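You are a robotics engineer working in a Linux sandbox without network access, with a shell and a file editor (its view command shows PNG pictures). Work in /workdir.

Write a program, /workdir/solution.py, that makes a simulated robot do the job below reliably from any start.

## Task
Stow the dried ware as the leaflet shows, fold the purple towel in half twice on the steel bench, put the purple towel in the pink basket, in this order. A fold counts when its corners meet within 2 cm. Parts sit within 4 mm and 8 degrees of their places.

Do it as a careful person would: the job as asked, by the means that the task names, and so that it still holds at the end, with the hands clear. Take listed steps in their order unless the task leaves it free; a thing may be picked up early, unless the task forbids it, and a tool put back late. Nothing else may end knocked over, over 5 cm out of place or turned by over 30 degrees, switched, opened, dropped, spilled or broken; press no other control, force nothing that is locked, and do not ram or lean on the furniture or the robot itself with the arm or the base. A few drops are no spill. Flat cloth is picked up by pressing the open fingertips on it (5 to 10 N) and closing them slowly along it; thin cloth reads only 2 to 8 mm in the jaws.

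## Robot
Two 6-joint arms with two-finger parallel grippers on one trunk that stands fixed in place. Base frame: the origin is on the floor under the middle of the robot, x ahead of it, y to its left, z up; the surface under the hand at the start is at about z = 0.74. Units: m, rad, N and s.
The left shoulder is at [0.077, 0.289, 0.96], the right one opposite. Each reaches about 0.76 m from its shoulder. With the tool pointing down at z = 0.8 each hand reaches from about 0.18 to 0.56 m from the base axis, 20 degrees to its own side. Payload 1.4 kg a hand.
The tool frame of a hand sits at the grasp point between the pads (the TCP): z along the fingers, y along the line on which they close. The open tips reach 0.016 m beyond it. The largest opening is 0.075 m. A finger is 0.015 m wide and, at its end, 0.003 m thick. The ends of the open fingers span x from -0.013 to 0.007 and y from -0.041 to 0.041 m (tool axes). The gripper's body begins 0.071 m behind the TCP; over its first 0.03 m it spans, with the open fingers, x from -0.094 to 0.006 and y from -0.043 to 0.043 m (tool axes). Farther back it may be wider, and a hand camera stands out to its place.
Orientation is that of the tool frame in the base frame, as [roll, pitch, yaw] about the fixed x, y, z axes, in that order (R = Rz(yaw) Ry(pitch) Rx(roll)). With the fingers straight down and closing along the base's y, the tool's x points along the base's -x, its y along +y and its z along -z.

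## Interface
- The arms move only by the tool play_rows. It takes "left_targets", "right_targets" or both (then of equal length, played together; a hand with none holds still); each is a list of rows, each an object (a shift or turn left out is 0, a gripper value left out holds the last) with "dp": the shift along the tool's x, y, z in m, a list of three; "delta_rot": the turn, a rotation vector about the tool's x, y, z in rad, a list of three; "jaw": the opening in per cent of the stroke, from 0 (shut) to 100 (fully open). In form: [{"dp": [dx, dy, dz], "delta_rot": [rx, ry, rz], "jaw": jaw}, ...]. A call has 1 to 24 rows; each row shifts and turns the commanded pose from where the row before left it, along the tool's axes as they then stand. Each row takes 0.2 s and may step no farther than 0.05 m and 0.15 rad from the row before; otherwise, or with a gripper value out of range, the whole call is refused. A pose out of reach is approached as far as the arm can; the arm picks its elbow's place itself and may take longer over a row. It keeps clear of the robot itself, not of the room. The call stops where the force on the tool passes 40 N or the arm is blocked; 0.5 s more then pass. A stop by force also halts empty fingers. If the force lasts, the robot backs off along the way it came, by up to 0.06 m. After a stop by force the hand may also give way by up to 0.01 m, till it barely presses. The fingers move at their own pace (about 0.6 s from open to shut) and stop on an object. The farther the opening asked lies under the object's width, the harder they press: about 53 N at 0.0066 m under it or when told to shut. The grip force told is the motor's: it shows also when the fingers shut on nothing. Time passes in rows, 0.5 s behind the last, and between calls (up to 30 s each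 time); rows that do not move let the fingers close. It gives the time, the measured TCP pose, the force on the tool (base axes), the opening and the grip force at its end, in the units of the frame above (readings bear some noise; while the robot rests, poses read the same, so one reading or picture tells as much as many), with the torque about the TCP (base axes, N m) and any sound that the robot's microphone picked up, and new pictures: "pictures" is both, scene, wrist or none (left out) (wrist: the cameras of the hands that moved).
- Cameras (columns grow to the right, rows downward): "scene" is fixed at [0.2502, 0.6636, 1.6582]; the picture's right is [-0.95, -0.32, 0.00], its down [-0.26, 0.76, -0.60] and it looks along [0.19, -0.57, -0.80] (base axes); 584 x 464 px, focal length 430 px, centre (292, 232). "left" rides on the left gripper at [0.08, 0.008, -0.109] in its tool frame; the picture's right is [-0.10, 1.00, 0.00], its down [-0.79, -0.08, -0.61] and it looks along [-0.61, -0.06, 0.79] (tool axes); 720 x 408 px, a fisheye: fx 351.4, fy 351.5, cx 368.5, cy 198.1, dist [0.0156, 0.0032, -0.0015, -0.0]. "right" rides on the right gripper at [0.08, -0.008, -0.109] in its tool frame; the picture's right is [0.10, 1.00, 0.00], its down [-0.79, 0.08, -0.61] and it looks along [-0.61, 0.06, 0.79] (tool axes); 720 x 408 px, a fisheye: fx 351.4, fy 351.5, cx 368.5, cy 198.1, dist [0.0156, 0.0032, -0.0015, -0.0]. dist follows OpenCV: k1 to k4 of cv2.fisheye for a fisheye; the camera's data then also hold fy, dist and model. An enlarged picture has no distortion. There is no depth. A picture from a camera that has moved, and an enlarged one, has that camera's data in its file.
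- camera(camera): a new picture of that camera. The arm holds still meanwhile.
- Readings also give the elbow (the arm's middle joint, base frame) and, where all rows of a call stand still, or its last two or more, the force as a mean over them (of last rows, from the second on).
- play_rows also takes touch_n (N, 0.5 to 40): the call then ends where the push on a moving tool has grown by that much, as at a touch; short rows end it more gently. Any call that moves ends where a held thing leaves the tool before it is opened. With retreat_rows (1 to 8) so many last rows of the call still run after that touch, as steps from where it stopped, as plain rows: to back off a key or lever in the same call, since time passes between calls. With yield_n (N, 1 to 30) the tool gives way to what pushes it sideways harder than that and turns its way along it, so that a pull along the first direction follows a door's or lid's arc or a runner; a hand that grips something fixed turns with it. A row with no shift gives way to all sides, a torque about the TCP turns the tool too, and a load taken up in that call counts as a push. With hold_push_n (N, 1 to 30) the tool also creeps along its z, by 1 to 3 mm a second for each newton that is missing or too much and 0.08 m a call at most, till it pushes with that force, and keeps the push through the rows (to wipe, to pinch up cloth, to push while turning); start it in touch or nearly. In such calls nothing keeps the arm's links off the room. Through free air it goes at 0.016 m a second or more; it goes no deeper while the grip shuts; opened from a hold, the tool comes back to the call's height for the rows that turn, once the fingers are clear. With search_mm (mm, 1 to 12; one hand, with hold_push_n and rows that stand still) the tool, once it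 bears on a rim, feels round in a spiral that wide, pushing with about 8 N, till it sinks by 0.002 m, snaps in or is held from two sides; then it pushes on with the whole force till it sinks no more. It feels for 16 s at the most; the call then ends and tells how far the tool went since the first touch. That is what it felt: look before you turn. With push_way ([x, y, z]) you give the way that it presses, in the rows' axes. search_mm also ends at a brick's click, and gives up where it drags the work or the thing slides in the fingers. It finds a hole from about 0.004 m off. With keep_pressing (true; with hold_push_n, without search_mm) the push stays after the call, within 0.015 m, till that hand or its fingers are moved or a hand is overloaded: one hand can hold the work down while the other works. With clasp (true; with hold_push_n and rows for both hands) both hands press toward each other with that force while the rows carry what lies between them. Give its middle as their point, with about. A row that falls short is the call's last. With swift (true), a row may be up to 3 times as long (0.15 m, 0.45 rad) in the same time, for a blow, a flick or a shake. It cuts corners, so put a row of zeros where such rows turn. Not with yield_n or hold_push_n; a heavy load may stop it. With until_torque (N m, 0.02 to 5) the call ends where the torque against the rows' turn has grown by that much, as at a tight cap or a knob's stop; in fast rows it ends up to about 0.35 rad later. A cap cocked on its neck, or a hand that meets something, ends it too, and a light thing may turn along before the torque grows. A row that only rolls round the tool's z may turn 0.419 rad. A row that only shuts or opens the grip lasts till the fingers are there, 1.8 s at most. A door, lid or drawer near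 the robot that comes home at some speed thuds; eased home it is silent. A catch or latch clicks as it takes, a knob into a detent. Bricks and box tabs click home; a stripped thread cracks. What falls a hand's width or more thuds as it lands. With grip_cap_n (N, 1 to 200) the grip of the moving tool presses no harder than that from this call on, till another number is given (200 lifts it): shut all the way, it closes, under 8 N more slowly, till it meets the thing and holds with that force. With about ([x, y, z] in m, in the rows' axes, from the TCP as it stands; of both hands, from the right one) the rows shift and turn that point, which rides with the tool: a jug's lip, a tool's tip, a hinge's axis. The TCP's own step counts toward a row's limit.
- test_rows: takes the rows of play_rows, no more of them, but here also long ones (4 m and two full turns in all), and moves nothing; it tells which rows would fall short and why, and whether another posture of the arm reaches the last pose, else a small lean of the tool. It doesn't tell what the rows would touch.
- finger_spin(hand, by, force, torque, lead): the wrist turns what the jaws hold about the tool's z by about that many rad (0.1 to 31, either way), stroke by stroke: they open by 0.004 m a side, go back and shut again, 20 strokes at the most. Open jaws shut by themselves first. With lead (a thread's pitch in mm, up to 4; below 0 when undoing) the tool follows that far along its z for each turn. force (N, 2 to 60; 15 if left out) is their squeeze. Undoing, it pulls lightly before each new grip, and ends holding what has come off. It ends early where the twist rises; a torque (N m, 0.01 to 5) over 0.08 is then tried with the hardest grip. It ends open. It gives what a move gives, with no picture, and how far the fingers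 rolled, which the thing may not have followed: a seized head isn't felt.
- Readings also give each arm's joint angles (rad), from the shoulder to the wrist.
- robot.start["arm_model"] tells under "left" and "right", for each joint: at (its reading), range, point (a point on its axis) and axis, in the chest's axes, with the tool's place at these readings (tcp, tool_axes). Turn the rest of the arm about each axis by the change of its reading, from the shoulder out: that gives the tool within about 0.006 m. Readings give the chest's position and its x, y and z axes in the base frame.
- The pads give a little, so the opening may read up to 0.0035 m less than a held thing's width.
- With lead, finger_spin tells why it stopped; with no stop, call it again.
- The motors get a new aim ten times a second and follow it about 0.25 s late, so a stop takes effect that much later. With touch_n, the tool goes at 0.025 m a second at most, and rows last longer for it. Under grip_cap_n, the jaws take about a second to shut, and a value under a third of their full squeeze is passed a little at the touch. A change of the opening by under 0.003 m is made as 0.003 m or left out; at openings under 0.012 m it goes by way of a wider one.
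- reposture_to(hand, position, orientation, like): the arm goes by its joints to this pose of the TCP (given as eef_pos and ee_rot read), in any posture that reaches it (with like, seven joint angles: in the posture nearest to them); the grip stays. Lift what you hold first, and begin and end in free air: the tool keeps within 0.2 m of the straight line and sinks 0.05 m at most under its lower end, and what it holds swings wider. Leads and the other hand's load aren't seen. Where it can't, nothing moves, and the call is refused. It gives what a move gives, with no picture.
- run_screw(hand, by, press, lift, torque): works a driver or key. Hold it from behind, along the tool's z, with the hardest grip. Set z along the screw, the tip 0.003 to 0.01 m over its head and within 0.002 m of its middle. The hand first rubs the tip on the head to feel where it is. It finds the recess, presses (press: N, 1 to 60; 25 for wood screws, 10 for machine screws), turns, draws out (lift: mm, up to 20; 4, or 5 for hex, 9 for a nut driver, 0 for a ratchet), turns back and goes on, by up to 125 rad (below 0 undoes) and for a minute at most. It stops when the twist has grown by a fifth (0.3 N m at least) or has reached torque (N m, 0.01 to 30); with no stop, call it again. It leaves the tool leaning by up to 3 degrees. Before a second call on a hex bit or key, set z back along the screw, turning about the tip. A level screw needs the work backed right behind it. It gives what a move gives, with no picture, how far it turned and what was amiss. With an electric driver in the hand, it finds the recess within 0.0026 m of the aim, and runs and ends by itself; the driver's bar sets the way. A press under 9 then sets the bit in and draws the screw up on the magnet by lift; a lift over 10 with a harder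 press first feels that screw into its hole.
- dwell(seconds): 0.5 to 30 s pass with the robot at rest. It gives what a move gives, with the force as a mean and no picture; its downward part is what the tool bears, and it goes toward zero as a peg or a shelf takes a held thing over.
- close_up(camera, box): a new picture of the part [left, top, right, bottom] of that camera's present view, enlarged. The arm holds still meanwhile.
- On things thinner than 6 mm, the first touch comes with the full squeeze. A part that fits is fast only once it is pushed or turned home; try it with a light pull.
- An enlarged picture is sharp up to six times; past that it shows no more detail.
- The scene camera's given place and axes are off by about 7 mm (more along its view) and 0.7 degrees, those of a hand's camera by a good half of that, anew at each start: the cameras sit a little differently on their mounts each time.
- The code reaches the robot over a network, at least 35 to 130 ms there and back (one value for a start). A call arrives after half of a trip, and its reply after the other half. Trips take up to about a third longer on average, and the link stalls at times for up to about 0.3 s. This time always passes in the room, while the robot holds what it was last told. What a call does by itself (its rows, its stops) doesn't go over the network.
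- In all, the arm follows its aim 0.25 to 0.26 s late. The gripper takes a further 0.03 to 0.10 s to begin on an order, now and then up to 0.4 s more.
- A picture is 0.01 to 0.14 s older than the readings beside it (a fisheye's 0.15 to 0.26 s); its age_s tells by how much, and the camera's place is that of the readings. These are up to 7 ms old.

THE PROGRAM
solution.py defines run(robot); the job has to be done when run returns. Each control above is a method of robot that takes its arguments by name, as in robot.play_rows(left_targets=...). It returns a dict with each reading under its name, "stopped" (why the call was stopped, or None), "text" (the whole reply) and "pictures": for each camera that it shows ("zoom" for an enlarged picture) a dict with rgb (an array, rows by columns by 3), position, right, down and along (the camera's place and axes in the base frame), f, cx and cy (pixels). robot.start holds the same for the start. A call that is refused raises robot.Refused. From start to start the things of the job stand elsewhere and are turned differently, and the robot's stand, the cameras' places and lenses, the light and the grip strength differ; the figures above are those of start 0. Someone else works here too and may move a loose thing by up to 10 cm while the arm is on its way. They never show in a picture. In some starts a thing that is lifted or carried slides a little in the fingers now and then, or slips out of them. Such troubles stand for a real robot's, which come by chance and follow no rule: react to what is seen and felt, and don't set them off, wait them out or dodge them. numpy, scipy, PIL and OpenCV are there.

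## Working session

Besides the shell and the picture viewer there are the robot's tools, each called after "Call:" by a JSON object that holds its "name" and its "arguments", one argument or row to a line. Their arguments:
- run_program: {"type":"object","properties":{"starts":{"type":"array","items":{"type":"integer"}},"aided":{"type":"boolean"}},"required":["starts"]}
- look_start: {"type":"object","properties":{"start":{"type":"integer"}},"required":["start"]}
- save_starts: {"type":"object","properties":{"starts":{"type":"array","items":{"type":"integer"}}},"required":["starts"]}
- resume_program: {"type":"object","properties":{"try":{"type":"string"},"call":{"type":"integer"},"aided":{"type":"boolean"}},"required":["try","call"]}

Start 0 reads:
time_s: 0.0
left_eef_pos: [0.3219, 0.0923, 0.971]
left_ee_rot: [3.139, 0.006, 3.138]
left_force: [-0.2, 1.3, 0.2]
left_ft_torque: [-0.01, -0.01, 0.01]
left_finger_gap: 0.0749
left_grip_force: 0.1
left_joint angles: [0.599, 0.375, 0.0, 1.412, 1.349, 1.576, 0.595]
left_elbow: [0.156, 0.2339, 1.206]
right_eef_pos: [0.246, -0.4787, 0.9698]
right_ee_rot: [-3.133, -0.003, 3.14]
right_force: [0.0, 0.0, 0.8]
right_ft_torque: [0.01, -0.02, -0.01]
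right_finger_gap: 0.0749
right_grip_force: 0.0
right_joint angles: [-0.656, 0.07, 0.0, 1.794, 1.274, 1.58, -0.654]
right_elbow: [0.091, -0.324, 1.223]
chest position: [0.0002, -0.0, 0.96]
chest axes: [[1.0, 0.0, 0.0], [0.0, 1.0, 0.0], [0.0, 0.0, 1.0]]
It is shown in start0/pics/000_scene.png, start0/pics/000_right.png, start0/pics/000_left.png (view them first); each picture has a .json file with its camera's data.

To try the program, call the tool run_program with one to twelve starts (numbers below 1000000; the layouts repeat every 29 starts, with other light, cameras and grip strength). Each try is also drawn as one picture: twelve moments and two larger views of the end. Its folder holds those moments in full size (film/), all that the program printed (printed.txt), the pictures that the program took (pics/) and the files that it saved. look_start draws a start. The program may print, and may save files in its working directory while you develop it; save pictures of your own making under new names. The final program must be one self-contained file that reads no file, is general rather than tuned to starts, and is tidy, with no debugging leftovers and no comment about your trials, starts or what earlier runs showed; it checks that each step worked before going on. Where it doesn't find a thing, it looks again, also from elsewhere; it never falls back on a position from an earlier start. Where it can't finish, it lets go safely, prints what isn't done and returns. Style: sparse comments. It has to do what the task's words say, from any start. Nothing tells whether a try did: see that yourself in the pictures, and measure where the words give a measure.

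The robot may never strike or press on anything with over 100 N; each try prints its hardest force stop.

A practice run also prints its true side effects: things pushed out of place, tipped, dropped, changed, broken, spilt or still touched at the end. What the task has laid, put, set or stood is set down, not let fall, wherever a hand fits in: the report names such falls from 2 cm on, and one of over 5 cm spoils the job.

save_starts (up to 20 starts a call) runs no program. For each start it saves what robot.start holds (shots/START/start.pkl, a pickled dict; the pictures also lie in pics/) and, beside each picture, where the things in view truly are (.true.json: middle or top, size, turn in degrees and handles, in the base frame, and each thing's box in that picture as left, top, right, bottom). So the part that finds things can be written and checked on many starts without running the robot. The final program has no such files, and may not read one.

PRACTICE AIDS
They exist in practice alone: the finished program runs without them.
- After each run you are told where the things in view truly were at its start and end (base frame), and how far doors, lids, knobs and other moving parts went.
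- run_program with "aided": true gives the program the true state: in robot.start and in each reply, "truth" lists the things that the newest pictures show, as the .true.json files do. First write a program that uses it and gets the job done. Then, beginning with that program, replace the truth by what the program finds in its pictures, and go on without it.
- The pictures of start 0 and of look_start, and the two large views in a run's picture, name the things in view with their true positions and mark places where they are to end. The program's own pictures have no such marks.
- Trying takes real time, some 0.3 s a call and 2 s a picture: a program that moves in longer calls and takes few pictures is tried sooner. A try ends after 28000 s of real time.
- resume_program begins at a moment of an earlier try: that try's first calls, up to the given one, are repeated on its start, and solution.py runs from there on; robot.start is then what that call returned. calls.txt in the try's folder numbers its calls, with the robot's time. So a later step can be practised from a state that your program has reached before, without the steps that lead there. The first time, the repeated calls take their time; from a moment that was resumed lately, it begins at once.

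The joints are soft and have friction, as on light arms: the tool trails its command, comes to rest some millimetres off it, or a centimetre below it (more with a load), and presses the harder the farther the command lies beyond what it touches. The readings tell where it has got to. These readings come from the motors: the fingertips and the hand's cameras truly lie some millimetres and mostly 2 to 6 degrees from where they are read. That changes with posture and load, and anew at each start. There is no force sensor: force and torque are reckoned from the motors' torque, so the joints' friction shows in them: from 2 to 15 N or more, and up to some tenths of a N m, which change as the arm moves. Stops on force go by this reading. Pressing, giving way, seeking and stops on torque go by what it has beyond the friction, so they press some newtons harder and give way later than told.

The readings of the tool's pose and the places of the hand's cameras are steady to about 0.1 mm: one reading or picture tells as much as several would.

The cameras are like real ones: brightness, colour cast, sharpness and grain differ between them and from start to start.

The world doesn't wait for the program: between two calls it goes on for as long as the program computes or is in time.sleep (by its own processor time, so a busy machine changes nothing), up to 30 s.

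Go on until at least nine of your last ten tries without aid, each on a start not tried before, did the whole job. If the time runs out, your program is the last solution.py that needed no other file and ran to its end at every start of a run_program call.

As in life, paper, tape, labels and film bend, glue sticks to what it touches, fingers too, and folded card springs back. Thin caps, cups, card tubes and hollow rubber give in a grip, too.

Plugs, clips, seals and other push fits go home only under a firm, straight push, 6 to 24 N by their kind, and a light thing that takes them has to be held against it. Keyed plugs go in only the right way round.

```bash
cd /workdir; ls -laR . | head -50; nproc; free -g; python3 -V; pip list 2>/dev/null
```

```text
.:
total 16
drwxr-xr-x  4 agent agent 4096 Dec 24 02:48 .
drwxr-xr-x 22 root  root  4096 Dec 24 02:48 ..
drwxr-xr-x  2 agent agent 4096 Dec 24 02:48 pics
drwxr-xr-x  3 agent agent 4096 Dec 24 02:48 start0

./pics:
total 8
drwxr-xr-x 2 agent agent 4096 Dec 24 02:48 .
drwxr-xr-x 4 agent agent 4096 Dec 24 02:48 ..

./start0:
total 12
drwxr-xr-x 3 agent agent 4096 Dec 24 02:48 .
drwxr-xr-x 4 agent agent 4096 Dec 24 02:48 ..
drwxr-xr-x 2 agent agent 4096 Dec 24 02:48 pics

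./start0/pics:
total 1304
drwxr-xr-x 2 agent agent   4096 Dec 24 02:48 .
drwxr-xr-x 3 agent agent   4096 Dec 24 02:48 ..
-rw-r--r-- 1 agent agent    269 Jan  1  1970 000_left.json
-rw-r--r-- 1 agent agent 434557 Jan  1  1970 000_left.png
-rw-r--r-- 1 agent agent    274 Jan  1  1970 000_right.json
-rw-r--r-- 1 agent agent 406634 Jan  1  1970 000_right.png
-rw-r--r-- 1 agent agent    195 Jan  1  1970 000_scene.json
-rw-r--r-- 1 agent agent 465844 Jan  1  1970 000_scene.png
2
               total        used        free      shared  buff/cache   available
Mem:               3           0           3           0           0           3
Swap:              0           0           0
Python 3.13.15
```

View /workdir/start0/pics/000_scene.png

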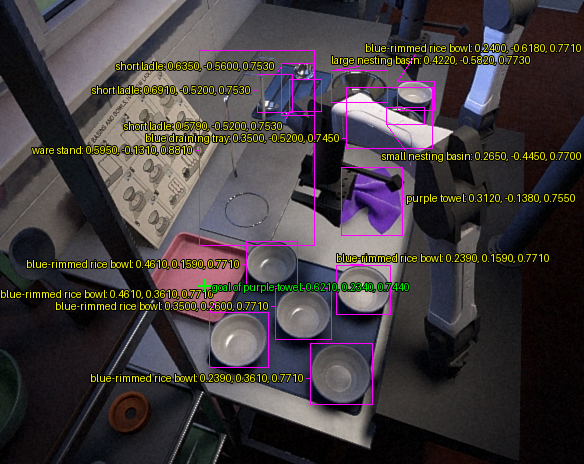

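View /workdir/start0/pics/000_right.png

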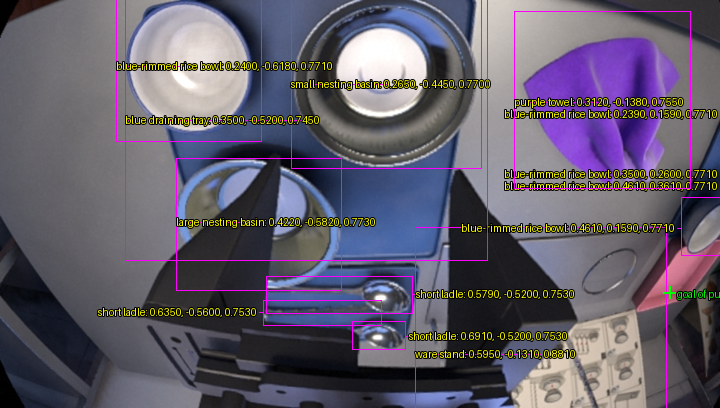

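View /workdir/start0/pics/000_left.png

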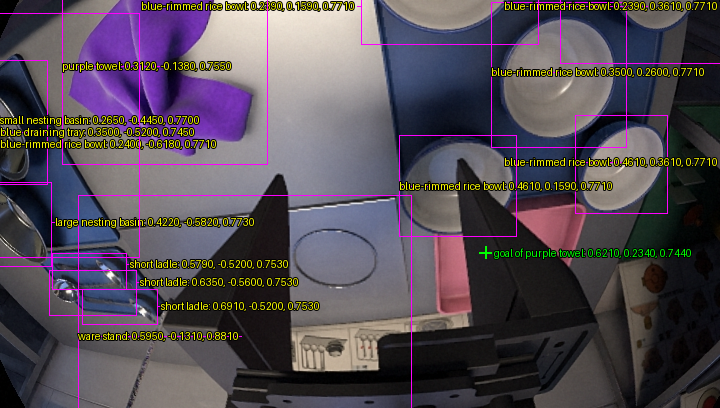

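Call:
{"name": "save_starts", "arguments": {
  "starts": [0,1,2,3,4,5,6,7,8,9,10,11,12,13,14,15,16,17,18,19]
}}

```text
shots/0: start.pkl, pics/000_scene.true.json, pics/000_right.true.json, pics/000_left.true.json
shots/1: start.pkl, pics/000_scene.true.json, pics/000_right.true.json, pics/000_left.true.json
shots/2: start.pkl, pics/000_scene.true.json, pics/000_right.true.json, pics/000_left.true.json
shots/3: start.pkl, pics/000_scene.true.json, pics/000_right.true.json, pics/000_left.true.json
shots/4: start.pkl, pics/000_scene.true.json, pics/000_right.true.json, pics/000_left.true.json
shots/5: start.pkl, pics/000_scene.true.json, pics/000_right.true.json, pics/000_left.true.json
shots/6: start.pkl, pics/000_scene.true.json, pics/000_right.true.json, pics/000_left.true.json
shots/7: start.pkl, pics/000_scene.true.json, pics/000_right.true.json, pics/000_left.true.json
shots/8: start.pkl, pics/000_scene.true.json, pics/000_right.true.json, pics/000_left.true.json
shots/9: start.pkl, pics/000_scene.true.json, pics/000_right.true.json, pics/000_left.true.json
shots/10: start.pkl, pics/000_scene.true.json, pics/000_right.true.json, pics/000_left.true.json
shots/11: start.pkl, pics/000_scene.true.json, pics/000_right.true.json, pics/000_left.true.json
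shots/12: start.pkl, pics/000_scene.true.json, pics/000_right.true.json, pics/000_left.true.json
shots/13: start.pkl, pics/000_scene.true.json, pics/000_right.true.json, pics/000_left.true.json
shots/14: start.pkl, pics/000_scene.true.json, pics/000_right.true.json, pics/000_left.true.json
shots/15: start.pkl, pics/000_scene.true.json, pics/000_right.true.json, pics/000_left.true.json
shots/16: start.pkl, pics/000_scene.true.json, pics/000_right.true.json, pics/000_left.true.json
shots/17: start.pkl, pics/000_scene.true.json, pics/000_right.true.json, pics/000_left.true.json
shots/18: start.pkl, pics/000_scene.true.json, pics/000_right.true.json, pics/000_left.true.json
shots/19: start.pkl, pics/000_scene.true.json, pics/000_right.true.json, pics/000_left.true.json
```

```bash
cd /workdir; cat start0/pics/*.json; python3 -c "
import numpy, scipy, cv2, PIL; print(numpy.__version__, scipy.__version__, cv2.__version__, PIL.__version__)"; python3 -c "help('modules')" 2>/dev/null | head -100; which gcc g++ cc
```

```text
{"position": [0.2407, 0.1, 1.0803], "right": [0.1018, 0.9948, 0.0012], "down": [0.7816, -0.0807, 0.6185], "along": [0.6154, -0.062, -0.7857], "f": 351.4, "cx": 368.5, "cy": 198.1, "fy": 351.5, "dist": [0.0156, 0.0032, -0.0015, -0.0], "model": "fisheye", "age_s": 0.227}{"position": [0.1662, -0.4858, 1.0799], "right": [-0.0939, 0.9955, -0.0099], "down": [0.7883, 0.0804, 0.6101], "along": [0.6081, 0.0494, -0.7923], "f": 351.4, "cx": 368.5, "cy": 198.1, "fy": 351.5, "dist": [0.0156, 0.0032, -0.0015, -0.0], "model": "fisheye", "age_s": 0.224}{"position": [0.2502, 0.6636, 1.6582], "right": [-0.9474, -0.32, 0.0], "down": [-0.2556, 0.7567, -0.6016], "along": [0.1926, -0.57, -0.7988], "f": 430.3, "cx": 292.0, "cy": 232.0, "age_s": 0.052}2.3.5 1.16.1 4.12.0 12.3.0

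Please wait a moment while I gather a list of all available modules...

OpenGL              _stat               fcntl               readline
PIL                 _statistics         filecmp             reprlib
__future__          _string             fileinput           resource
__hello__           _strptime           fnmatch             rlcompleter
__phello__          _struct             fractions           robot_link
_abc                _suggestions        fsspec              runpy
_aix_support        _symtable           ftplib              sched
_android_support    _sysconfig          functools           scipy
_apple_support      _sysconfigdata__linux_x86_64-linux-gnu gc                  secrets
_ast                _testbuffer         genericpath         select
_asyncio            _testcapi           getopt              selectors
_bisect             _testclinic         getpass             shelve
_blake2             _testclinic_limited gettext             shlex
_bz2                _testexternalinspection glfw                shutil
_codecs             _testimportmultiple glob                signal
_codecs_cn          _testinternalcapi   graphlib            site
_codecs_hk          _testlimitedcapi    grp                 smtplib
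_codecs_iso2022     _testmultiphase     gzip                socket
_codecs_jp          _testsinglephase    hashlib             socketserver
_codecs_kr          _thread             heapq               sqlite3
_codecs_tw          _threading_local    hmac                sre_compile
_collections        _tokenize           html                sre_constants
_collections_abc    _tracemalloc        http                sre_parse
_colorize           _typing             idlelib             ssl
_compat_pickle      _uuid               imaplib             stat
_compression        _warnings           importlib           statistics
_contextvars        _weakref            importlib_resources string
_csv                _weakrefset         inspect             stringprep
_ctypes             _xxtestfuzz         io                  struct
_ctypes_test        _zoneinfo           ipaddress           subprocess
_curses             abc                 itertools           symtable
_curses_panel       absl                json                sys
_datetime           antigravity         keyword             sysconfig
_dbm                argparse            linecache           syslog
_decimal            array               locale              tabnanny
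_elementtree        ast                 logging             tarfile
_functools          asyncio             lzma                tempfile
_gdbm               atexit              mailbox             termios
_hashlib            base64              marshal             test
_heapq              bdb                 math                textwrap
_imp                binascii            mimetypes           this
_interpchannels     bisect              mmap                threading
_interpqueues       builtins            modulefinder        time
_interpreters       bz2                 mujoco              timeit
_io                 cProfile            multiprocessing     tkinter
_ios_support        calendar            netrc               token
_json               cmath               ntpath              tokenize
_locale             cmd                 nturl2path          tomllib
_lsprof             code                numbers             trace
_lzma               codecs              numpy               traceback
_markupbase         codeop              opcode              tracemalloc
_md5                collections         operator            tty
_multibytecodec     colorsys            optparse            turtle
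_multiprocessing    compileall          os                  turtledemo
_opcode             concurrent          pathlib             types
_opcode_metadata    configparser        pdb                 typing
_operator           contextlib          pickle              typing_extensions
_osx_support        contextvars         pickletools         unicodedata
_pickle             copy                pkgutil             unittest
_posixshmem         copyreg             platform            urllib
_posixsubprocess    csv                 plistlib            uuid
_py_abc             ctypes              poplib              venv
_pydatetime         curses              posix               warnings
_pydecimal          cv2                 posixpath           wave
_pyio               dataclasses         pprint              weakref
_pylong             datetime            profile             webbrowser
_pyrepl             dbm                 pstats              wsgiref
_queue              decimal             pty                 xml
_random             difflib             pwd                 xmlrpc
_sha1               dis                 py_compile          xxlimited
_sha2               doctest             pyclbr              xxlimited_35
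_sha3               email               pydoc               xxsubtype
_signal             encodings           pydoc_data          zipapp
_sitebuiltins       ensurepip           pyexpat             zipfile
_socket             enum                queue               zipimport
_sqlite3            errno               quopri              zipp
_sre                etils               random              zlib
_ssl                faulthandler        re                  zoneinfo

Enter any module name to get more help.  Or, type "modules spam" to search
for modules whose name or summary contain the string "spam".
which: no gcc in (/usr/local/sbin:/usr/local/bin:/usr/sbin:/usr/bin:/sbin:/bin)
which: no g++ in (/usr/local/sbin:/usr/local/bin:/usr/sbin:/usr/bin:/sbin:/bin)
which: no cc in (/usr/local/sbin:/usr/local/bin:/usr/sbin:/usr/bin:/sbin:/bin)
```

Call:
{"name": "save_starts", "arguments": {
  "starts": [20,21,22,23,24,25,26,27,28]
}}

```text
shots/20: start.pkl, pics/000_scene.true.json, pics/000_right.true.json, pics/000_left.true.json
shots/21: start.pkl, pics/000_scene.true.json, pics/000_right.true.json, pics/000_left.true.json
shots/22: start.pkl, pics/000_scene.true.json, pics/000_right.true.json, pics/000_left.true.json
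shots/23: start.pkl, pics/000_scene.true.json, pics/000_right.true.json, pics/000_left.true.json
shots/24: start.pkl, pics/000_scene.true.json, pics/000_right.true.json, pics/000_left.true.json
shots/25: start.pkl, pics/000_scene.true.json, pics/000_right.true.json, pics/000_left.true.json
shots/26: start.pkl, pics/000_scene.true.json, pics/000_right.true.json, pics/000_left.true.json
shots/27: start.pkl, pics/000_scene.true.json, pics/000_right.true.json, pics/000_left.true.json
shots/28: start.pkl, pics/000_scene.true.json, pics/000_right.true.json, pics/000_left.true.json
```

```bash
cd /workdir; ls -R shots/0; cat shots/0/pics/000_scene.true.json; python3 -c "
import pickle
s=pickle.load(open('shots/0/start.pkl','rb'))
for k,v in s.items():
    if k=='pictures':
        for c,p in v.items(): print(c,{a:(b if a!='rgb' else b.shape) for a,b in p.items()})
    else: print(k,':',v)
"
```

```text
shots/0:
pics
start.pkl

shots/0/pics:
000_left.json
000_left.png
000_left.true.json
000_right.json
000_right.png
000_right.true.json
000_scene.json
000_scene.png
000_scene.true.json
{"time_s": 0.0, "things": [{"name": "ware stand", "centre": [0.595, -0.131, 0.881], "size": [0.445, 0.196, 0.283], "yaw": -90.0, "tilt": 0, "foot_top_z": [0.74, 1.023], "box": [199, 50, 314, 245]}, {"name": "large nesting basin", "centre": [0.422, -0.582, 0.773], "size": [0.184, 0.184, 0.058], "yaw": -90.0, "tilt": 0, "foot_top_z": [0.744, 0.802], "box": [331, 70, 387, 102]}, {"name": "small nesting basin", "centre": [0.265, -0.445, 0.77], "size": [0.156, 0.156, 0.052], "yaw": -90.0, "tilt": 0, "foot_top_z": [0.744, 0.796], "box": [386, 107, 424, 124]}, {"name": "blue-rimmed rice bowl", "centre": [0.35, 0.26, 0.771], "size": [0.122, 0.122, 0.053], "yaw": -90.0, "tilt": 0, "foot_top_z": [0.744, 0.797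], "box": [275, 288, 331, 339]}, {"name": "blue-rimmed rice bowl", "centre": [0.239, 0.361, 0.771], "size": [0.122, 0.122, 0.053], "yaw": -90.0, "tilt": 0, "foot_top_z": [0.744, 0.797], "box": [310, 343, 372, 404]}, {"name": "blue-rimmed rice bowl", "centre": [0.239, 0.159, 0.771], "size": [0.122, 0.122, 0.053], "yaw": -90.0, "tilt": 0, "foot_top_z": [0.744, 0.797], "box": [336, 265, 390, 314]}, {"name": "blue-rimmed rice bowl", "centre": [0.461, 0.361, 0.771], "size": [0.122, 0.122, 0.053], "yaw": -90.0, "tilt": 0, "foot_top_z": [0.744, 0.797], "box": [209, 312, 268, 367]}, {"name": "blue-rimmed rice bowl", "centre": [0.461, 0.159, 0.771], "size": [0.122, 0.122, 0.053], "yaw": -90.0, "tilt": 0, "foot_top_z": [0.744, 0.797], "box": [246, 241, 297, 286]}, {"name": "blue-rimmed rice bowl", "centre": [0.24, -0.618, 0.771], "size": [0.122, 0.122, 0.053], "yaw": -90.0, "tilt": 0, "foot_top_z": [0.744, 0.797], "box": [397, 81, 434, 110]}, {"name": "short ladle", "centre": [0.579, -0.52, 0.753], "size": [0.252, 0.073, 0.079], "yaw": -90.0, "tilt": 20, "foot_top_z": [0.672, 0.833], "box": [289, 79, 321, 111]}, {"name": "short ladle", "centre": [0.635, -0.56, 0.753], "size": [0.252, 0.073, 0.079], "yaw": 90.0, "tilt": 20, "foot_top_z": [0.672, 0.833], "box": [281, 63, 314, 115]}, {"name": "short ladle", "centre": [0.691, -0.52, 0.753], "size": [0.252, 0.073, 0.079], "yaw": -90.0, "tilt": 20, "foot_top_z": [0.672, 0.833], "box": [257, 74, 292, 112]}, {"name": "purple towel", "centre": [0.312, -0.138, 0.755], "corners": [[0.228, -0.046, 0.742], [0.27, -0.294, 0.745], [0.334, -0.242, 0.743], [0.377, -0.057, 0.755]], "top_z": 0.794, "own_corners": [[0.365, -0.178, 0.741], [0.337, -0.082, 0.741], [0.228, -0.046, 0.742], [0.27, -0.294, 0.745]], "lies_open": 0.45, "box": [341, 167, 402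, 235]}, {"name": "steel bench", "top": [0.57, -0.33, 0.74], "size": [1.58, 0.83], "yaw": -90.0}, {"name": "ware basket", "top": [0.621, 0.234, 0.744], "size": [0.194, 0.194], "yaw": -90.0}, {"name": "blue draining tray", "centre": [0.35, -0.52, 0.745], "size": [0.32, 0.34, 0.011], "yaw": -90.0, "tilt": 0, "foot_top_z": [0.74, 0.751], "box": [346, 87, 432, 148]}]}stopped : None
text : time_s: 0.0
left_eef_pos: [0.3219, 0.0923, 0.971]
left_ee_rot: [3.139, 0.006, 3.138]
left_force: [-0.2, 1.3, 0.2]
left_ft_torque: [-0.01, -0.01, 0.01]
left_finger_gap: 0.0749
left_grip_force: 0.1
left_joint angles: [0.599, 0.375, 0.0, 1.412, 1.349, 1.576, 0.595]
left_elbow: [0.156, 0.2339, 1.206]
right_eef_pos: [0.246, -0.4787, 0.9698]
right_ee_rot: [-3.133, -0.003, 3.14]
right_force: [0.0, 0.0, 0.8]
right_ft_torque: [0.01, -0.02, -0.01]
right_finger_gap: 0.0749
right_grip_force: 0.0
right_joint angles: [-0.656, 0.07, 0.0, 1.794, 1.274, 1.58, -0.654]
right_elbow: [0.091, -0.324, 1.223]
chest position: [0.0002, -0.0, 0.96]
chest axes: [[1.0, 0.0, 0.0], [0.0, 1.0, 0.0], [0.0, 0.0, 1.0]]
time_s : 0.0
left_eef_pos : [0.3219, 0.0923, 0.971]
left_ee_rot : [3.139, 0.006, 3.138]
left_force : [-0.2, 1.3, 0.2]
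left_ft_torque : [-0.01, -0.01, 0.01]
left_finger_gap : 0.0749
left_grip_force : 0.1
left_joint angles : [0.599, 0.375, 0.0, 1.412, 1.349, 1.576, 0.595]
left_elbow : [0.156, 0.2339, 1.206]
right_eef_pos : [0.246, -0.4787, 0.9698]
right_ee_rot : [-3.133, -0.003, 3.14]
right_force : [0.0, 0.0, 0.8]
right_ft_torque : [0.01, -0.02, -0.01]
right_finger_gap : 0.0749
right_grip_force : 0.0
right_joint angles : [-0.656, 0.07, 0.0, 1.794, 1.274, 1.58, -0.654]
right_elbow : [0.091, -0.324, 1.223]
chest position : [0.0002, -0.0, 0.96]
chest axes : [[1.0, 0.0, 0.0], [0.0, 1.0, 0.0], [0.0, 0.0, 1.0]]
scene {'position': array([0.2502, 0.6636, 1.6582]), 'right': array([-0.9474, -0.32  ,  0.    ]), 'down': array([-0.2556,  0.7567, -0.6016]), 'along': array([ 0.1926, -0.57  , -0.7988]), 'f': 430.3, 'cx': 292.0, 'cy': 232.0, 'age_s': 0.052, 'rgb': (464, 584, 3)}
right {'position': array([ 0.1662, -0.4858,  1.0799]), 'right': array([-0.0939,  0.9955, -0.0099]), 'down': array([0.7883, 0.0804, 0.6101]), 'along': array([ 0.6081,  0.0494, -0.7923]), 'f': 351.4, 'cx': 368.5, 'cy': 198.1, 'fy': 351.5, 'dist': array([ 0.0156,  0.0032, -0.0015, -0.    ]), 'model': 'fisheye', 'age_s': 0.224, 'rgb': (408, 720, 3)}
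left {'position': array([0.2407, 0.1   , 1.0803]), 'right': array([0.1018, 0.9948, 0.0012]), 'down': array([ 0.7816, -0.0807,  0.6185]), 'along': array([ 0.6154, -0.062 , -0.7857]), 'f': 351.4, 'cx': 368.5, 'cy': 198.1, 'fy': 351.5, 'dist': array([ 0.0156,  0.0032, -0.0015, -0.    ]), 'model': 'fisheye', 'age_s': 0.227, 'rgb': (408, 720, 3)}
arm_model : {'left': {'at': [0.599, 0.37455, 0.0, 1.41267, 1.34949, 1.57586, 0.59533], 'range': [[-2.58309, 3.01942], [-1.53589, 2.05949], [0.0, 0.0], [0.03491, 3.05433], [-1.53589, 1.53589], [0.03491, 3.10669], [-2.05949, 2.05949]], 'point': [[0.06, 0.3, -0.0409], [0.0765, 0.2887, 0.0], [0.0765, 0.2887, 0.0], [0.1563, 0.2342, 0.2457], [0.3645, 0.092, 0.2517], [0.3975, 0.0696, 0.1778], [0.3651, 0.0919, 0.1424]], 'axis': [[0.0, 0.0, -1.0], [0.5639, 0.8259, 0.0], [0.0, 0.0, 0.0], [0.5639, 0.8259, 0.0], [0.5639, 0.8259, 0.0], [0.8259, -0.5639, 0.0047], [-0.0067, -0.0015, 1.0]], 'slides': [False, False, False, False, False, False, False], 'tcp': [0.322, 0.0923, 0.0111], 'tool_axes': [[-1.0, 0.0037, -0.0067], [0.0037, 1.0, 0.0015], [0.0067, 0.0015, -1.0]]}, 'right': {'at': [-0.65642, 0.07069, 0.0, 1.79333, 1.27426, 1.57952, -0.6538], 'range': [[-2.58309, 3.01942], [-1.53589, 2.05949], [0.0, 0.0], [0.03491, 3.05433], [-1.53589, 1.53589], [0.03491, 3.10669], [-2.05949, 2.05949]], 'point': [[0.06, -0.3, -0.0409], [0.0759, -0.3122, 0.0], [0.0759, -0.3122, 0.0], [0.0906, -0.3236, 0.2633], [0.2902, -0.4773, 0.25], [0.3216, -0.5016, 0.1761], [0.2902, -0.4778, 0.1407]], 'axis': [[0.0, 0.0, 1.0], [0.6103, 0.7922, 0.0], [0.0, 0.0, 0.0], [0.6103, 0.7922, 0.0], [0.6103, 0.7922, 0.0], [-0.7922, 0.6103, -0.0033], [-0.0027, -0.0089, -1.0]], 'slides': [False, False, False, False, False, False, False], 'tcp': [0.2459, -0.4788, 0.0098], 'tool_axes': [[-1.0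, 0.0026, 0.0027], [0.0026, 1.0, -0.0089], [-0.0027, -0.0089, -1.0]]}}
```

```bash
cd /workdir; mkdir -p v; cat > mont.py <<'E'
import sys, cv2, numpy as np
def mont(files, cols, scale=1.0, labels=None, gamma=1.0):
    ims=[]
    for i,f in enumerate(files):
        im=cv2.imread(f) if isinstance(f,str) else f.copy()
        if gamma!=1: im=(255*(im/255.)**gamma).astype(np.uint8)
        if scale!=1: im=cv2.resize(im,None,fx=scale,fy=scale,interpolation=cv2.INTER_AREA if scale<1 else cv2.INTER_CUBIC)
        lab=labels[i] if labels else (f[-30:] if isinstance(f,str) else str(i))
        cv2.putText(im,lab,(3,14),0,0.45,(0,255,255),1)
        ims.append(im)
    h=max(i.shape[0] for i in ims); w=max(i.shape[1] for i in ims)
    rows=(len(ims)+cols-1)//cols
    out=np.zeros((rows*h,cols*w,3),np.uint8)
    for k,i in enumerate(ims): out[k//cols*h:k//cols*h+i.shape[0],k%cols*w:k%cols*w+i.shape[1]]=i
    return out
if __name__=='__main__':
    cv2.imwrite(sys.argv[1],mont(sys.argv[4:],int(sys.argv[2]),float(sys.argv[3])))
E
python3 mont.py v/a.png 3 1 shots/{0,1,2,3,4,5,6,7,8}/pics/000_scene.png
python3 mont.py v/b.png 4 0.8 shots/{9,10,11,12,13,14,15,16,17,18,19,20}/pics/000_scene.png
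python3 - <<'E'
import json
for s in range(29):
    T={}
    for c in ['scene','left','right']:
        for t in json.load(open(f'shots/{s}/pics/000_{c}.true.json'))['things']:
            T[(t['name'],tuple(t.get('centre',t.get('top'))))]=t
    print('---',s)
    from collections import defaultdict
    D=defaultdict(list)
    for (n,c),t in T.items(): D[n].append((c,t.get('yaw'),t.get('size'),t.get('lies_open')))
    for n,l in D.items(): print('  ',n,len(l),l[0][2],[ (x[0],x[1]) for x in l], l[0][3] or '')
    if s>=5: break
E
```

```text
--- 0
   ware stand 1 [0.445, 0.196, 0.283] [((0.595, -0.131, 0.881), -90.0)] 
   large nesting basin 1 [0.184, 0.184, 0.058] [((0.422, -0.582, 0.773), -90.0)] 
   small nesting basin 1 [0.156, 0.156, 0.052] [((0.265, -0.445, 0.77), -90.0)] 
   blue-rimmed rice bowl 6 [0.122, 0.122, 0.053] [((0.35, 0.26, 0.771), -90.0), ((0.239, 0.361, 0.771), -90.0), ((0.239, 0.159, 0.771), -90.0), ((0.461, 0.361, 0.771), -90.0), ((0.461, 0.159, 0.771), -90.0), ((0.24, -0.618, 0.771), -90.0)] 
   short ladle 3 [0.252, 0.073, 0.079] [((0.579, -0.52, 0.753), -90.0), ((0.635, -0.56, 0.753), 90.0), ((0.691, -0.52, 0.753), -90.0)] 
   purple towel 1 None [((0.312, -0.138, 0.755), None)] 0.45
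   steel bench 1 [1.58, 0.83] [((0.57, -0.33, 0.74), -90.0)] 
   ware basket 1 [0.194, 0.194] [((0.621, 0.234, 0.744), -90.0)] 
   blue draining tray 1 [0.32, 0.34, 0.011] [((0.35, -0.52, 0.745), -90.0)] 
--- 1
   ware stand 1 [0.445, 0.196, 0.283] [((0.645, -0.081, 0.881), -90.0)] 
   large nesting basin 1 [0.184, 0.184, 0.058] [((0.472, -0.532, 0.773), -90.0)] 
   small nesting basin 1 [0.156, 0.156, 0.052] [((0.315, -0.395, 0.77), -90.0)] 
   blue-rimmed rice bowl 6 [0.122, 0.122, 0.053] [((0.4, 0.31, 0.771), -90.0), ((0.289, 0.411, 0.771), -90.0), ((0.289, 0.209, 0.771), -90.0), ((0.511, 0.411, 0.771), -90.0), ((0.511, 0.209, 0.771), -90.0), ((0.29, -0.568, 0.771), -90.0)] 
   short ladle 3 [0.252, 0.073, 0.079] [((0.629, -0.47, 0.753), -90.0), ((0.685, -0.51, 0.753), 90.0), ((0.741, -0.47, 0.753), -90.0)] 
   purple towel 1 None [((0.362, -0.088, 0.755), None)] 0.45
   steel bench 1 [1.58, 0.83] [((0.62, -0.28, 0.74), -90.0)] 
   ware basket 1 [0.194, 0.194] [((0.685, 0.272, 0.744), -93.0)] 
   blue draining tray 1 [0.32, 0.34, 0.011] [((0.4, -0.47, 0.745), -90.0)] 
--- 2
   ware stand 1 [0.445, 0.196, 0.283] [((0.595, -0.08, 0.881), -90.0)] 
   large nesting basin 1 [0.184, 0.184, 0.058] [((0.422, -0.532, 0.773), -90.0)] 
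   small nesting basin 1 [0.156, 0.156, 0.052] [((0.265, -0.395, 0.77), -90.0)] 
   blue-rimmed rice bowl 6 [0.122, 0.122, 0.053] [((0.35, 0.31, 0.771), -90.0), ((0.239, 0.411, 0.771), -90.0), ((0.239, 0.209, 0.771), -90.0), ((0.461, 0.411, 0.771), -90.0), ((0.461, 0.209, 0.771), -90.0), ((0.24, -0.568, 0.771), -90.0)] 
   short ladle 3 [0.252, 0.073, 0.079] [((0.593, -0.46, 0.753), -91.0), ((0.649, -0.502, 0.753), 89.0), ((0.705, -0.462, 0.753), -91.0)] 
   purple towel 1 None [((0.312, -0.087, 0.755), None)] 0.45
   steel bench 1 [1.58, 0.83] [((0.57, -0.28, 0.74), -90.0)] 
   ware basket 1 [0.194, 0.194] [((0.621, 0.284, 0.744), -90.0)] 
   blue draining tray 1 [0.32, 0.34, 0.011] [((0.35, -0.47, 0.745), -90.0)] 
--- 3
   ware stand 1 [0.445, 0.196, 0.283] [((0.645, -0.08, 0.881), -90.0)] 
   large nesting basin 1 [0.184, 0.184, 0.058] [((0.472, -0.532, 0.773), -90.0)] 
   small nesting basin 1 [0.156, 0.156, 0.052] [((0.315, -0.395, 0.77), -90.0)] 
   blue-rimmed rice bowl 6 [0.122, 0.122, 0.053] [((0.4, 0.31, 0.771), -90.0), ((0.289, 0.411, 0.771), -90.0), ((0.289, 0.209, 0.771), -90.0), ((0.511, 0.411, 0.771), -90.0), ((0.511, 0.209, 0.771), -90.0), ((0.29, -0.568, 0.771), -90.0)] 
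   short ladle 3 [0.252, 0.073, 0.079] [((0.634, -0.463, 0.753), -91.0), ((0.689, -0.505, 0.753), 89.0), ((0.746, -0.465, 0.753), -91.0)] 
   purple towel 1 None [((0.362, -0.087, 0.755), None)] 0.45
   steel bench 1 [1.58, 0.83] [((0.62, -0.28, 0.74), -90.0)] 
   ware basket 1 [0.194, 0.194] [((0.671, 0.284, 0.744), -90.0)] 
   blue draining tray 1 [0.32, 0.34, 0.011] [((0.4, 0.31, 0.745), -90.0)] 
--- 4
   ware stand 1 [0.445, 0.196, 0.283] [((0.595, -0.181, 0.881), -90.0)] 
   large nesting basin 1 [0.184, 0.184, 0.058] [((0.422, -0.632, 0.773), -90.0)] 
   small nesting basin 1 [0.156, 0.156, 0.052] [((0.265, -0.495, 0.77), -90.0)] 
   blue-rimmed rice bowl 6 [0.122, 0.122, 0.053] [((0.35, 0.21, 0.771), -90.0), ((0.239, 0.311, 0.771), -90.0), ((0.239, 0.109, 0.771), -90.0), ((0.461, 0.311, 0.771), -90.0), ((0.461, 0.109, 0.771), -90.0), ((0.24, -0.668, 0.771), -90.0)] 
   short ladle 3 [0.252, 0.073, 0.079] [((0.579, -0.57, 0.753), -90.0), ((0.635, -0.61, 0.753), 90.0), ((0.691, -0.57, 0.753), -90.0)] 
   purple towel 1 None [((0.312, -0.188, 0.755), None)] 0.45
   steel bench 1 [1.58, 0.83] [((0.57, -0.38, 0.74), -90.0)] 
   ware basket 1 [0.194, 0.194] [((0.642, 0.174, 0.744), -92.0)] 
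   blue draining tray 1 [0.32, 0.34, 0.011] [((0.35, -0.57, 0.745), -90.0)] 
--- 5
   ware stand 1 [0.445, 0.196, 0.283] [((0.595, -0.181, 0.881), -90.0)] 
   large nesting basin 1 [0.184, 0.184, 0.058] [((0.422, -0.632, 0.773), -90.0)] 
   small nesting basin 1 [0.156, 0.156, 0.052] [((0.265, -0.495, 0.77), -90.0)] 
   blue-rimmed rice bowl 6 [0.122, 0.122, 0.053] [((0.35, 0.21, 0.771), -90.0), ((0.239, 0.311, 0.771), -90.0), ((0.239, 0.109, 0.771), -90.0), ((0.461, 0.311, 0.771), -90.0), ((0.461, 0.109, 0.771), -90.0), ((0.24, -0.668, 0.771), -90.0)] 
   short ladle 3 [0.252, 0.073, 0.079] [((0.579, -0.57, 0.753), -90.0), ((0.635, -0.61, 0.753), 90.0), ((0.691, -0.57, 0.753), -90.0)] 
   purple towel 1 None [((0.312, -0.188, 0.755), None)] 0.45
   steel bench 1 [1.58, 0.83] [((0.57, -0.38, 0.74), -90.0)] 
   ware basket 1 [0.194, 0.194] [((0.624, 0.164, 0.744), -90.0)] 
   blue draining tray 1 [0.32, 0.34, 0.011] [((0.35, 0.21, 0.745), -90.0)] 
```

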